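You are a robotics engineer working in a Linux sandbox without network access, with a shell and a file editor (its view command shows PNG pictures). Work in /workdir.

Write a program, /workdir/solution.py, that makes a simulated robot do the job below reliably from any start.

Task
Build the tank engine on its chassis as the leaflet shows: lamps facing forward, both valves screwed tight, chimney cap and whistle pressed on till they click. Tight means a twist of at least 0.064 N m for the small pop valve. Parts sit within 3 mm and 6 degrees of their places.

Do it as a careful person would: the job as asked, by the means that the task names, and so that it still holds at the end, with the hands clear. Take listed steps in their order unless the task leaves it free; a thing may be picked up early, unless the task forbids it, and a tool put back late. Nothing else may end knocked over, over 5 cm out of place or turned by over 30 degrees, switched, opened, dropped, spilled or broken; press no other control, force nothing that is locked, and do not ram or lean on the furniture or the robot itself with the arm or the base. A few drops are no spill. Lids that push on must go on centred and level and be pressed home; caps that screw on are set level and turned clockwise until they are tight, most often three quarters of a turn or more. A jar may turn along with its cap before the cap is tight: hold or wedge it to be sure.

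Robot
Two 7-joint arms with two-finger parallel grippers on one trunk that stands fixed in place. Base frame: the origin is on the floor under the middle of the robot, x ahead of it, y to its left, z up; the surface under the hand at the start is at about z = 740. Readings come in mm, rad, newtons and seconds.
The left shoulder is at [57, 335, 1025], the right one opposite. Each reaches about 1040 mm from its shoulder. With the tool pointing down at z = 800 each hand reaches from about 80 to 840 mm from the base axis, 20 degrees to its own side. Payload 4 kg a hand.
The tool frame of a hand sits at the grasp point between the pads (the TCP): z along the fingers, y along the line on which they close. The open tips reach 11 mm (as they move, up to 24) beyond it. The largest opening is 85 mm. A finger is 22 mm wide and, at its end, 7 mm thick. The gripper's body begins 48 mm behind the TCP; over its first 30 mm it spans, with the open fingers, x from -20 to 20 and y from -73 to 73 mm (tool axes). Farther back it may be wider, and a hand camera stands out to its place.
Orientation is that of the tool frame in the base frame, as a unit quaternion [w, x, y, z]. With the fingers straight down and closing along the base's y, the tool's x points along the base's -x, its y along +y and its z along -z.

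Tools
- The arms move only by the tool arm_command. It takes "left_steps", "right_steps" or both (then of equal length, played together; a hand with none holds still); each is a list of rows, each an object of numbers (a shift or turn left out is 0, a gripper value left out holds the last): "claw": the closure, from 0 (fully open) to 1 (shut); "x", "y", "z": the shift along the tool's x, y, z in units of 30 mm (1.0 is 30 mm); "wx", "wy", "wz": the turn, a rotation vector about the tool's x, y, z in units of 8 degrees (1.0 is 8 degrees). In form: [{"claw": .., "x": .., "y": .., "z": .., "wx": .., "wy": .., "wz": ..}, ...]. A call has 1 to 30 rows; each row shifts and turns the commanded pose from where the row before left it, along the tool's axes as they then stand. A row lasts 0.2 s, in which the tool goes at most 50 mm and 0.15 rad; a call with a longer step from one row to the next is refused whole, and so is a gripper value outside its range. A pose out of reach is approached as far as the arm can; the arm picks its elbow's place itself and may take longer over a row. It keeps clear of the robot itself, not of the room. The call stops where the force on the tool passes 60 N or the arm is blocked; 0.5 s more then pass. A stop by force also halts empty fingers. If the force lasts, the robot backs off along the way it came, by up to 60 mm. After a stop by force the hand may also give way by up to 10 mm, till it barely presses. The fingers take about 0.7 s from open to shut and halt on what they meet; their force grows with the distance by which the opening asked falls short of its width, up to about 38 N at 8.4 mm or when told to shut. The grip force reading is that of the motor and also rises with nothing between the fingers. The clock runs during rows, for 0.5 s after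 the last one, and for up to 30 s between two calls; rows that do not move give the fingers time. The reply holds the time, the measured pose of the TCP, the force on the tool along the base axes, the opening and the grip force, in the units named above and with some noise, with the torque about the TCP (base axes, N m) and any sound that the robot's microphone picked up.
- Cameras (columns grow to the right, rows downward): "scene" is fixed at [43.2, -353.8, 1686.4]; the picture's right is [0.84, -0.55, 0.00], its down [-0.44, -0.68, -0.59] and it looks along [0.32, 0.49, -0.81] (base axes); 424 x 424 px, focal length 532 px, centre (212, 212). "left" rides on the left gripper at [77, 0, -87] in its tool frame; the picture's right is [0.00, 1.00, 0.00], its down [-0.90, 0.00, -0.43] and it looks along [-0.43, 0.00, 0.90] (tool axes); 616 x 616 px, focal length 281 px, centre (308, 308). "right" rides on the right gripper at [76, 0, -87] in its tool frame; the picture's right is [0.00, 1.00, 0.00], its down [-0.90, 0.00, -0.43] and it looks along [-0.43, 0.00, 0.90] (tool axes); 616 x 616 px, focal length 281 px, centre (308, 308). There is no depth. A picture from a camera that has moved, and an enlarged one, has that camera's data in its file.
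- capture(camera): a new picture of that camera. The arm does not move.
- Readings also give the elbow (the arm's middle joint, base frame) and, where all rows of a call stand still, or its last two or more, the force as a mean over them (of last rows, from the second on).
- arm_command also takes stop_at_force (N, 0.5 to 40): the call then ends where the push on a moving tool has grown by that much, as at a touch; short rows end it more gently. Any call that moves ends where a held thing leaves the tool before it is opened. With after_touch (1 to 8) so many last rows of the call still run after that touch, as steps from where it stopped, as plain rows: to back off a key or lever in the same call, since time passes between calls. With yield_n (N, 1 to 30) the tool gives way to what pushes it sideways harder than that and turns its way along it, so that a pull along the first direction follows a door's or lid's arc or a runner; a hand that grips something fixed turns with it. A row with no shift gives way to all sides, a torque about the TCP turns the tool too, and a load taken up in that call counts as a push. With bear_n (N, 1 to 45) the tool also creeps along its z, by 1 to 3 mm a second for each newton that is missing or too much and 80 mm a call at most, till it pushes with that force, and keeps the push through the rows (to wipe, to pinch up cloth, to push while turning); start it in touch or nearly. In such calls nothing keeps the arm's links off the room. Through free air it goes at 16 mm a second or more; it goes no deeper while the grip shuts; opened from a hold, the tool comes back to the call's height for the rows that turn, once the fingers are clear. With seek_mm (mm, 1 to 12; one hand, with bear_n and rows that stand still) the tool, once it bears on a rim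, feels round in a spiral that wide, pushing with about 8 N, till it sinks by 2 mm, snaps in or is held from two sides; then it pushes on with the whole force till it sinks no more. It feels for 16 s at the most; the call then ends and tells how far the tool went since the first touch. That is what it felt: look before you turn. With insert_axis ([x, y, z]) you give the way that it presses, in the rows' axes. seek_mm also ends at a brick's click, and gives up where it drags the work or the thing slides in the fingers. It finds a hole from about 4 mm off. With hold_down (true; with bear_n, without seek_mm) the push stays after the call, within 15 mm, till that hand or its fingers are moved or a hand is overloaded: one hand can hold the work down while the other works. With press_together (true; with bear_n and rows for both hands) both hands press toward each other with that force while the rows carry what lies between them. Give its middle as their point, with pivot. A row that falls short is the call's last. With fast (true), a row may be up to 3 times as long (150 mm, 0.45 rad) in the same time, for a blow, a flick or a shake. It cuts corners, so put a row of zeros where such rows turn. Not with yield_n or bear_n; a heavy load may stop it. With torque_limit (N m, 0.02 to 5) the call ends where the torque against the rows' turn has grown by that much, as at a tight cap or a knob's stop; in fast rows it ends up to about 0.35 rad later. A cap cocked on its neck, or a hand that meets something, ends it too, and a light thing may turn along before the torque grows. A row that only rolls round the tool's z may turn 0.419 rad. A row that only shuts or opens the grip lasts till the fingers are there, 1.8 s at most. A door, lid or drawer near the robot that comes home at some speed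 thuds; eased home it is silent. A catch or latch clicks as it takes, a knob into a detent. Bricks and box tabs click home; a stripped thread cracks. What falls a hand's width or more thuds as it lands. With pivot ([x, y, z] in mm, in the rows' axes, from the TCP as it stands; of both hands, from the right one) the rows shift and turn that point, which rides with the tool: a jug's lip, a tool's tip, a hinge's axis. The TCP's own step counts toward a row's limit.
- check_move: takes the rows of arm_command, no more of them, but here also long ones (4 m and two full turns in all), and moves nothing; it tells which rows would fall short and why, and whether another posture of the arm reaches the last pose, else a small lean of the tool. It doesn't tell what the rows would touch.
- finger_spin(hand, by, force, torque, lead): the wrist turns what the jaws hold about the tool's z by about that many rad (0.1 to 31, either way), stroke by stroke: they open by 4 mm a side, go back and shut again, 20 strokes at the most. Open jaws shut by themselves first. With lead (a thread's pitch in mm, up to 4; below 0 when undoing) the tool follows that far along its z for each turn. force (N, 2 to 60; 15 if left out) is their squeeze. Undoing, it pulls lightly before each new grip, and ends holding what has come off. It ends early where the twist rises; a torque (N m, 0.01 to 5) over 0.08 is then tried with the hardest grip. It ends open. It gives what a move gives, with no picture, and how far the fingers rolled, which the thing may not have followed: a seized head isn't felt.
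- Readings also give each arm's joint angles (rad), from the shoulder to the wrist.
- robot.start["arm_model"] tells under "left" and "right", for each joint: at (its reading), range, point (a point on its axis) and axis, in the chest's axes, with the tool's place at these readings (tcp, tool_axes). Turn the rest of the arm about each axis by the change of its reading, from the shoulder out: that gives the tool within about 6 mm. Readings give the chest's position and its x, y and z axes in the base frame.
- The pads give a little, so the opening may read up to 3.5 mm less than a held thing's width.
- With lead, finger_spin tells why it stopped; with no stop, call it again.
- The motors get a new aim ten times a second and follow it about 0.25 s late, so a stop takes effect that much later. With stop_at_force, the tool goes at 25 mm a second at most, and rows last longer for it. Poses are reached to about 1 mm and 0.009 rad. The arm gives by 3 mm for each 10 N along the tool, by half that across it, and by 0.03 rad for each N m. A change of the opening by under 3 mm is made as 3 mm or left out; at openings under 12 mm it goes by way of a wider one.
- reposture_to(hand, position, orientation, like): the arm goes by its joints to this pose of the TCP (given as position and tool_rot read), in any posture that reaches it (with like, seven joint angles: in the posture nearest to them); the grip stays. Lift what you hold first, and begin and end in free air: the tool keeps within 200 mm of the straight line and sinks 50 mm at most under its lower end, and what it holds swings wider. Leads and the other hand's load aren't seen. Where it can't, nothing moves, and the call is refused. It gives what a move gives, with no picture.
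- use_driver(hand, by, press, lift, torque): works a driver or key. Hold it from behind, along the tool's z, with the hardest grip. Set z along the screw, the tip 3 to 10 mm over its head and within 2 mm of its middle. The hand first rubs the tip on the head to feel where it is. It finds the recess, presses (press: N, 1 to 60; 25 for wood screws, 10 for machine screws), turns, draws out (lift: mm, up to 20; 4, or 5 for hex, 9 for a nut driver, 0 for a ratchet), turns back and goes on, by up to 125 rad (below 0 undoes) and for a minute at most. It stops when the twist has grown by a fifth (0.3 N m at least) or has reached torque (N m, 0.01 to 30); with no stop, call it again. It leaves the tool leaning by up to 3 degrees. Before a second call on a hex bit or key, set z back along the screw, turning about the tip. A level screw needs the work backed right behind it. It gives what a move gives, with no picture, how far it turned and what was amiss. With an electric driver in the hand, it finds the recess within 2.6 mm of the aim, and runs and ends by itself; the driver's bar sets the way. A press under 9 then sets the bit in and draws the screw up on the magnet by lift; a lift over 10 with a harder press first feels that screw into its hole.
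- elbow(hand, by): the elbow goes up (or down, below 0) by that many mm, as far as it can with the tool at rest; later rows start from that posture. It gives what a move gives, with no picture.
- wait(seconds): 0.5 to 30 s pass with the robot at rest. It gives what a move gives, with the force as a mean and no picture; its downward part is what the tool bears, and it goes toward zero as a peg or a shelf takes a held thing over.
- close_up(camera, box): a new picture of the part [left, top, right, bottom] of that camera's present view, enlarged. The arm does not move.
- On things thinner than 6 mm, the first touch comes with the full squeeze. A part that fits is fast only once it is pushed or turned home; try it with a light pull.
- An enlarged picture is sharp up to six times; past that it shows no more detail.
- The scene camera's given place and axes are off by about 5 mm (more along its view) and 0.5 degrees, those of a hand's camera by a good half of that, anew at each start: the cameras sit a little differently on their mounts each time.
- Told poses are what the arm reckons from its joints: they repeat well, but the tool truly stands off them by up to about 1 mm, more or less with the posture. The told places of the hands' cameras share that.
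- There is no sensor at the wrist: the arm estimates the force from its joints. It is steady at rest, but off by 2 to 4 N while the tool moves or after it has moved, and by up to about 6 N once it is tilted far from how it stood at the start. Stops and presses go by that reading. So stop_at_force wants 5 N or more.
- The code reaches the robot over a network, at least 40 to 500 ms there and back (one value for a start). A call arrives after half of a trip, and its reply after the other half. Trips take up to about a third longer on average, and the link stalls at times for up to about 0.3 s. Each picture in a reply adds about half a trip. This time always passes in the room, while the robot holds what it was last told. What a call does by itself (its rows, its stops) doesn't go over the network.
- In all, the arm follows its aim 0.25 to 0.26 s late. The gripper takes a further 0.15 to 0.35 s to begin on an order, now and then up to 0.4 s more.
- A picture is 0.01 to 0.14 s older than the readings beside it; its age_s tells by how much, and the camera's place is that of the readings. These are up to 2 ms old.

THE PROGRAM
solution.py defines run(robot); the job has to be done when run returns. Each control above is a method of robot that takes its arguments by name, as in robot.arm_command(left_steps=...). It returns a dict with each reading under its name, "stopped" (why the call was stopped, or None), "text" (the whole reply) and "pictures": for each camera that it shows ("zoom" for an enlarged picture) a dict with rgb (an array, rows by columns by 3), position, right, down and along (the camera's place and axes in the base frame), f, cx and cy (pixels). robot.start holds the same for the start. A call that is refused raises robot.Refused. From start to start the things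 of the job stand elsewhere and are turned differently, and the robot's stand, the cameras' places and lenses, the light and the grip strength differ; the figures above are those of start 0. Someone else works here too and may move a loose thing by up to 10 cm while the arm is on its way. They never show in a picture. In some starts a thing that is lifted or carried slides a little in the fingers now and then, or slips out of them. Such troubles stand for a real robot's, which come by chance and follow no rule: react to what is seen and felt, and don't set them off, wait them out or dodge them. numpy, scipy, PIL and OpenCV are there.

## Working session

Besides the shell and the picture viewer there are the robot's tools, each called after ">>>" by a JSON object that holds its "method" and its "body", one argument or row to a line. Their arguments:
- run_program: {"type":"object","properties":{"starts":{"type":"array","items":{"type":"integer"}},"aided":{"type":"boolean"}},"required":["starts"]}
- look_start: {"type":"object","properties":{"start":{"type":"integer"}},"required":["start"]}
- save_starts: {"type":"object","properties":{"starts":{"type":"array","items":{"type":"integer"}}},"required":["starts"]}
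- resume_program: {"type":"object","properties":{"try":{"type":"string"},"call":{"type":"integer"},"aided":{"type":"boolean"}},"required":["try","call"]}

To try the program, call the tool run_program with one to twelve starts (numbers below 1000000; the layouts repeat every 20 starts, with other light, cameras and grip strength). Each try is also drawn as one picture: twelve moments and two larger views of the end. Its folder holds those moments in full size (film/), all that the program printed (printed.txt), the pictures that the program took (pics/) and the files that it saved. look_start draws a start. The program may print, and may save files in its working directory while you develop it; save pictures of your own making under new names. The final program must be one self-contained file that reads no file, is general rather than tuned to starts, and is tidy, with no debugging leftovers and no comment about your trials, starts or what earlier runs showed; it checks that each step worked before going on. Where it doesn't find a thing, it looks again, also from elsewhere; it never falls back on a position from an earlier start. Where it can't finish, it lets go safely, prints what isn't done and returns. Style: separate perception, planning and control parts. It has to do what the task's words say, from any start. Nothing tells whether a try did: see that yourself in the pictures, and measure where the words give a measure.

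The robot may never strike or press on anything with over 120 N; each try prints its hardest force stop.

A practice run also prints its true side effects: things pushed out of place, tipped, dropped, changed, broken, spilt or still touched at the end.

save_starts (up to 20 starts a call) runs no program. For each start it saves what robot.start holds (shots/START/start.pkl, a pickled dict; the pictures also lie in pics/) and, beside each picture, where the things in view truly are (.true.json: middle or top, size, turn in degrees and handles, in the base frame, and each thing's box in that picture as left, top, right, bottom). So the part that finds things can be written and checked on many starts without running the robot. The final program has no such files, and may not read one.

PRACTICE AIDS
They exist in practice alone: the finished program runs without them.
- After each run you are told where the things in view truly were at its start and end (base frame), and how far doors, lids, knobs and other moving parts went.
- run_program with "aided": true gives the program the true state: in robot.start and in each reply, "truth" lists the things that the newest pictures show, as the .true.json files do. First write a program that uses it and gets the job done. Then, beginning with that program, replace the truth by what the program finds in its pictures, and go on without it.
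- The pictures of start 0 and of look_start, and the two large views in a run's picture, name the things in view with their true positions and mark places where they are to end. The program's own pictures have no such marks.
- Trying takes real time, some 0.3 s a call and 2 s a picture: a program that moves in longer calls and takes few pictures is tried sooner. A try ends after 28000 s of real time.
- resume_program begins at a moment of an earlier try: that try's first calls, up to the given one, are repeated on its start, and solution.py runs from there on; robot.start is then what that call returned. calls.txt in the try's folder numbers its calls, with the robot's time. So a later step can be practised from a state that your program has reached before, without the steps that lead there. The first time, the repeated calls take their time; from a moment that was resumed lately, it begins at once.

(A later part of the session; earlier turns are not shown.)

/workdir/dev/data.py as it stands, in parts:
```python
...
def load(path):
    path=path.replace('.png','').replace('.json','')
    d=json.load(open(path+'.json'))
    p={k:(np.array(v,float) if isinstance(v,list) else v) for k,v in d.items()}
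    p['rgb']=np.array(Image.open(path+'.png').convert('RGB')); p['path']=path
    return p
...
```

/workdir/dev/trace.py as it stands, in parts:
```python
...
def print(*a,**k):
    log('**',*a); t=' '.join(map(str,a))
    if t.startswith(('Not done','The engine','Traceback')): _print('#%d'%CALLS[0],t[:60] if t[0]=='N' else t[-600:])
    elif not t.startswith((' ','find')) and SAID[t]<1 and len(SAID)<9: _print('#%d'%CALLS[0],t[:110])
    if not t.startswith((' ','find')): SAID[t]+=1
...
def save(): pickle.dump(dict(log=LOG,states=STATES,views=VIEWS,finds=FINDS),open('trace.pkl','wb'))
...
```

View /workdir/view/b.png

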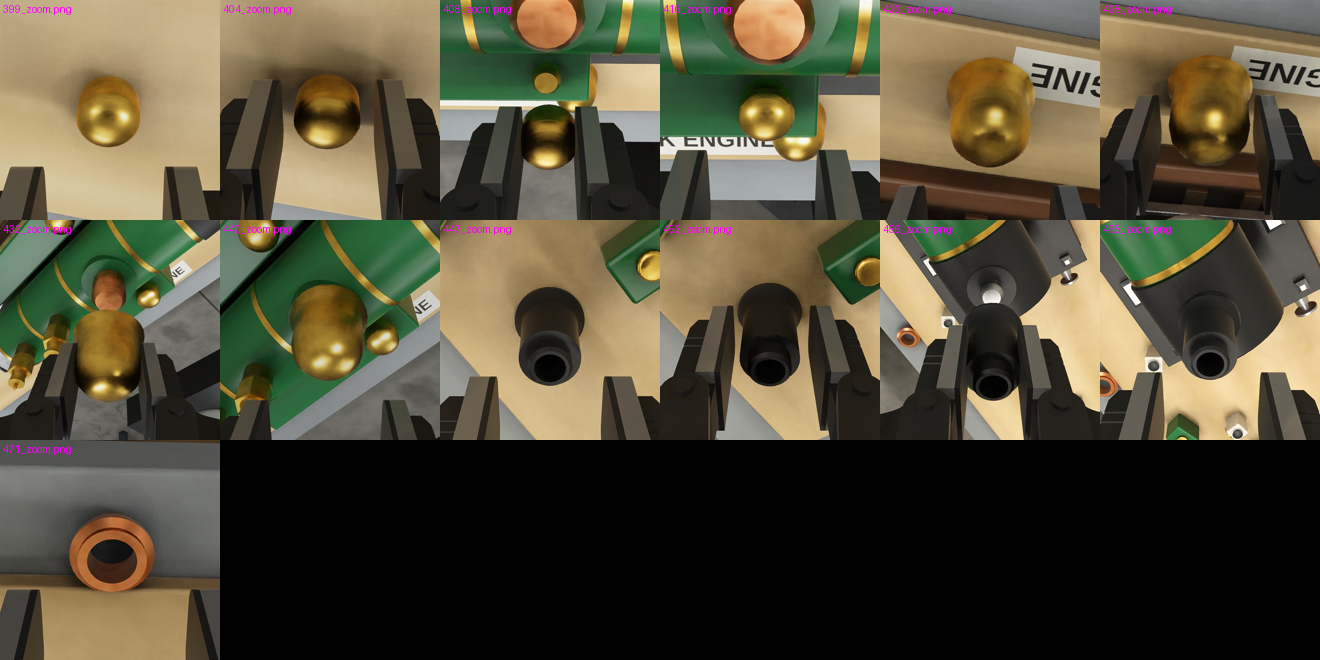

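```bash
cd /workdir && python - <<'E'
import glob,os,json
from PIL import Image,ImageDraw
fs=sorted(glob.glob('runs/044_start1014/pics/*.png'),key=lambda f:int(os.path.basename(f).split('_')[0]))
sel=[f for f in fs if 464<int(os.path.basename(f).split('_')[0])<500][:12]
W=300
im=Image.new('RGB',(W*4,W*((len(sel)+3)//4)))
for i,f in enumerate(sel):
    j=json.load(open(f[:-4]+'.json')); print(os.path.basename(f),j.get('position'),j.get('along'))
    a=Image.open(f).convert('RGB').resize((W,W)); ImageDraw.Draw(a).text((3,3),os.path.basename(f),fill=(255,0,255)); im.paste(a,(i%4*W,i//4*W))
im.save('view/b.png')
E
sed -n 1764,1900p solution.py; cat /tmp/endm044.txt
```

```text
465_zoom.png [553.3, 142.8, 1068.2] [-0.2091, -0.3765, -0.9025]
471_zoom.png [293.9, 7.6, 901.0] [0.4285, 0.0145, -0.9035]
476_zoom.png [293.7, 9.6, 855.5] [0.4332, 0.005, -0.9012]
483_zoom.png [255.0, 34.3, 1074.3] [-0.0639, 0.0127, -0.9978]
486_zoom.png [374.0, -114.5, 1075.0] [0.0008, -0.0574, -0.9984]
489_zoom.png [481.9, -53.0, 1074.5] [0.054, -0.0358, -0.998]
494_zoom.png [461.7, -0.5, 947.5] [-0.0463, -0.0338, -0.9983]
497_zoom.png [529.9, -36.6, 947.1] [-0.0036, -0.06, -0.9982]
class Link:
    """The calls to the robot, with the newest readings."""

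    def __init__(self, robot):
        self.robot, self.readings, self.clicks = robot, dict(robot.start), 0

    def call(self, control, **arguments):
        try:
            reply = getattr(self.robot, control)(**arguments)
        except self.robot.Refused as refusal:
            raise Setback(f'{control} was refused: {refusal}') from None
        self.readings.update(reply)
        self.clicks += any(word in str(reply.get('heard')) for word in ('click', 'snap'))
        return reply


@dataclass
class Load:
    """A thing in the fingers."""
    thing: Thing
    pose: np.ndarray        # in the tool frame, as last seen
    expected: np.ndarray    # in the tool frame, as it was gripped or as it has slid since
    width: float
    source: np.ndarray      # where it was taken from
    rolled: bool = False


class Arm:
    """An arm with its gripper and camera. Rows move a commanded pose that cannot be read; `aim` keeps track of it."""

    def __init__(self, link, side):
        self.link, self.side, self.load = link, side, None
        start = link.robot.start
        model, chest = start['arm_model'][side], pose(np.array(start['chest axes']).T, start['chest position'])
        self.chain, self.camera = Chain(model, chest), View(start['pictures'][side])
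        self.parking = self.chain.tools(np.array([[*PARKED[side], 0]]))[0, :3, 3]
        self.roll_sign = np.sign(np.dot(model['axis'][-1], np.array(model['tool_axes'])[:, 2]))
        self.offset, self.mount = np.zeros(3), np.eye(4)      # corrections to the told places of the tool and the camera
        self.aim, self.lens = self.tool, inverse(self.tool) @ self.camera.told

    def reading(self, name):
        return self.link.readings[f'{self.side}_{name}']

    @property
    def tool(self):
        w, x, y, z = self.reading('tool_rot')
        return pose(Rotation.from_quat([x, y, z, w]).as_matrix(), self.reading('position') + self.offset)

    @property
    def gap(self):
        return float(np.clip(self.reading('finger_gap'), 0, FULL_GAP))

    @property
    def roll(self):
        return self.roll_sign * math.degrees(self.reading('joint angles')[-1])

    @property
    def parked(self):
        return np.linalg.norm(self.tool[:3, 3] - self.parking) < 20

    @property
    def at_ease(self):
        """Whether the arm is parked and has the posture in which it is put there joint by joint."""
        return self.parked and np.allclose(self.reading('joint angles')[:6], PARKED[self.side], rtol=0, atol=0.3)

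    @property
    def twisted(self):
        """Whether the joints have crept toward their stops, the arm leans back or the wrist has flipped over."""
        swivel, lift, upper_arm, _, forearm, wrist, _ = self.reading('joint angles')
        return max(abs(swivel), abs(upper_arm), abs(forearm)) > 2 or lift < -0.35 or wrist < 0

    def outline(self, gap=None):
        """Points on the hand and on what it holds, in the tool frame."""
        points = [hand_points(self.gap)] + ([] if gap is None else [hand_points(gap)])
        if self.load:
            points.append(apply(self.load.pose, self.load.thing.kind.mesh.surface(6.0)[0]))
        return np.concatenate(points)

    def send(self, poses, gap=None, **options):
        """Plays the poses row by row and tells why it stopped, if it did."""
        for batch in batches(len(poses), ROWS):
            chunk = poses[batch]
            rows = rows_for(self.aim, chunk)
            if gap is not None:
                rows[0]['claw'] = float(np.clip(1 - gap / FULL_GAP, 0, 1))
            stopped = self.link.call('arm_command', **{f'{self.side}_steps': rows}, **options)['stopped']
            self.aim = self.tool if stopped or 'bear_n' in options else chunk[-1]
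            if self.load and ('left the tool' in (stopped or '') or self.gap < max(self.load.width - SQUEEZE, 0) + 1.5):
                thing = self.load.thing
                thing.pose, thing.lost, thing.fallen, self.load = self.tool @ self.load.pose, True, True, None
                raise Setback(f'the {thing.kind.name} slipped out of the fingers', thing.middle)
            if stopped:
                return stopped
        return None

    def move(self, *legs, gap=None):
        """Goes through free air."""
        poses = paced(self.aim, legs, LADEN_SHIFT if self.load else ROW_SHIFT)
        if not poses and gap is None:
            return
        poses = poses or [self.aim]
        length = np.linalg.norm(poses[-1][:3, 3] - self.aim[:3, 3])
        stopped = self.send(poses, gap)
        error = difference(self.tool, self.aim)
        astray = np.linalg.norm(error[:3]) > 3 or np.linalg.norm(error[3:]) > 0.04
        self.aim = nudged(self.aim, error * (1 if astray else 0.5 * (length > 15)))
        if stopped:
            raise Setback(f'the {self.side} arm did not arrive: {stopped}', self.tool[:3, 3])
        if np.linalg.norm(error[:3]) > 8 or np.linalg.norm(error[3:]) > 0.1:
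            raise OutOfReach(f'the {self.side} arm fell short')

    def lower(self, depth, speed=2.0, slack=0.0, trim=np.zeros(6)):
        """Goes slowly down by so much, first making a small step aside, and tells whether it met something.

        Friction in the joints can pass for a touch. So one before the last `slack` mm has to repeat at a higher force.
        """
        way, before = [nudged(raised(self.aim, -drop), trim) for drop in (min(depth / 2, 2), depth)], np.inf
        for force in (TOUCH, FIRM_TOUCH, FIRM_TOUCH, FIRM_TOUCH):
            if not self.send(paced(self.aim, [way if force == TOUCH else way[1:]], speed), stop_at_force=force):
                return False
            height = self.tool[2, 3]
            if before - height < 1.2 or height - way[1][2, 3] < slack:
                break
            before = height
        return True

    def sink(self, goal, onward=0.0, slack=0.0):
        """Goes down to a pose in stages and tells whether it met something on the way, or so many mm further on.

        Each stage makes up for how far the friction in the joints has left the one before aside.
        """
        height, trim = self.aim[2, 3] - goal[2, 3], np.zeros(6)
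        self.move([raised(goal, height)])
        for level in [level for level in (14, 6) if level < height - 3] + [0]:
            if self.lower(height - level, 4, trim=trim):
                return True
            height, trim = level, difference(raised(goal, level), self.tool) * 0.8
start1012 6 roof xy 0.2 z +0.2 tilt 0.2 s0.60 | rear xy 0.5 z +0.2 tilt 0.8 s0.53 | front xy 0.5 z +0.0 tilt 0.6 s0.53 | chimney xy 0.2 z -0.2 tilt 0.4 s0.75 | whistle xy 0.2 z +0.1 tilt 0.7 s0.50
start1013 6 roof xy 0.3 z +0.3 tilt 0.3 s0.58 | rear xy 0.6 z +0.3 tilt 1.7 s0.39 | front xy 0.5 z -0.3 tilt 1.4 s0.45 | chimney xy 0.7 z -0.0 tilt 0.2 s0.56 | whistle xy 0.3 z +0.1 tilt 0.3 s0.44
start1015 6 roof xy 0.2 z +0.0 tilt 0.2 s0.65 | rear xy 0.5 z +0.1 tilt 0.7 s0.59 | front xy 0.1 z +0.9 tilt 0.6 s0.54 | chimney xy 0.9 z +0.7 tilt 0.3 s0.62 | whistle xy 0.3 z -0.2 tilt 0.4 s0.51
start1016 6 roof xy 0.4 z -0.0 tilt 0.5 s0.67 | rear xy 0.2 z -0.1 tilt 0.8 s0.60 | front xy 0.3 z -0.1 tilt 1.2 s0.49 | chimney xy 0.6 z -0.3 tilt 0.4 s0.71 | whistle xy 0.3 z -0.4 tilt 0.3 s0.49
start1017 7 roof xy 0.2 z +0.0 tilt 0.2 s0.62 | rear xy 0.4 z +0.0 tilt 0.5 s0.64 | front xy 0.2 z -0.1 tilt 0.2 s0.65 | chimney xy 0.3 z -0.2 tilt 0.2 s0.71 | whistle xy 0.3 z -0.2 tilt 0.4 s0.58
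start1018 6 roof xy 0.1 z -0.0 tilt 0.2 s0.68 | rear xy 0.1 z -0.0 tilt 0.4 s0.53 | front xy 0.9 z +1.7 tilt 0.9 s0.50 | chimney xy 0.4 z +0.2 tilt 0.3 s0.73 | whistle xy 0.3 z -0.1 tilt 1.2 s0.47
start1019 5 roof xy 0.4 z +0.2 tilt 0.4 s0.61 | rear xy 0.9 z -0.1 tilt 1.2 s0.51 | front xy 0.4 z +1.1 tilt 0.5 s0.47 | chimney xy 0.8 z +0.7 tilt 0.4 s0.64 | whistle xy 0.2 z +0.0 tilt 1.1 s0.47
```

View /workdir/view/b.png

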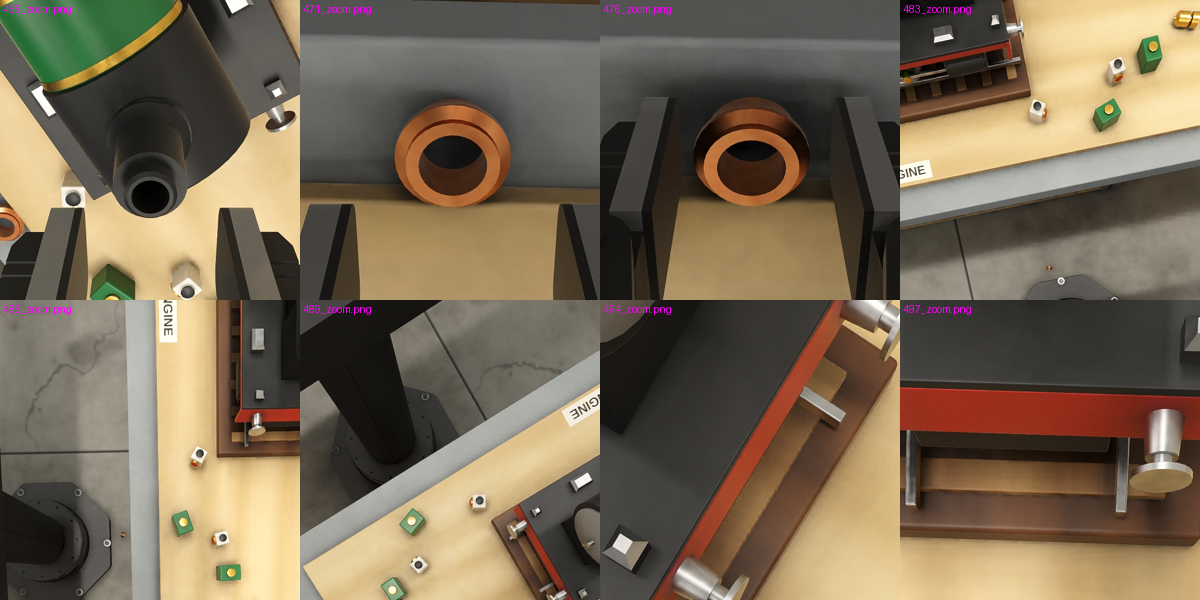

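```bash
cd /workdir && for i in $(seq 60); do [ $(wc -l < /tmp/endm044.txt) -ge 11 ] && break; sleep 3; done; tail -4 /tmp/endm044.txt; echo; cat runs/043_*/printed.txt runs/044_*/printed.txt | sed -E 's/^[a-z ]+: //; s/the [a-z ]+ (slipped|is not|lies)/X \1/' | sort | uniq -c; echo "tries with slips: $(grep -l slipped runs/043_*/printed.txt runs/044_*/printed.txt | wc -l)"; cmp solution.py dev/final_043.py && echo unchanged
```

```text
start1032 5 roof xy 0.3 z +0.4 tilt 0.2 s0.61 | rear xy 1.3 z +0.5 tilt 0.6 s0.52 | front xy 0.8 z -0.4 tilt 1.2 s0.34 | chimney xy 0.7 z -0.7 tilt 0.3 s0.53 | whistle xy 0.3 z +0.2 tilt 0.8 s0.54
start1035 6 roof xy 0.0 z +0.0 tilt 0.2 s0.64 | rear xy 0.5 z -0.1 tilt 0.9 s0.50 | front xy 0.1 z +0.5 tilt 0.2 s0.48 | chimney xy 1.3 z +0.0 tilt 0.5 s0.52 | whistle xy 0.2 z -0.3 tilt 0.5 s0.55
start1036 6 roof xy 0.1 z +0.1 tilt 0.2 s0.60 | rear xy 1.0 z +0.3 tilt 1.3 s0.44 | front xy 0.7 z +0.1 tilt 1.1 s0.43 | chimney xy 0.4 z +0.4 tilt 0.2 s0.60 | whistle xy 0.3 z -0.1 tilt 1.1 s0.46
start1038 6 roof xy 0.1 z -0.1 tilt 0.1 s0.64 | rear xy 0.3 z +0.1 tilt 1.3 s0.57 | front xy 0.3 z -0.3 tilt 0.6 s0.50 | chimney xy 0.4 z +0.4 tilt 0.3 s0.59 | whistle xy 0.2 z -0.0 tilt 0.8 s0.47

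      1 Not done: chimney cap, bunker, coal, cab, roof, whistle, left lamp, right lamp, left sandbox, right sandbox.
     23 The engine is built.
      8 X is not where it was
      1 X lies otherwise than it seemed
     18 X slipped out of the fingers
      1 the fingers met something on their way to the whistle
      2 the right arm cannot take the planned grip
tries with slips: 10
unchanged
```

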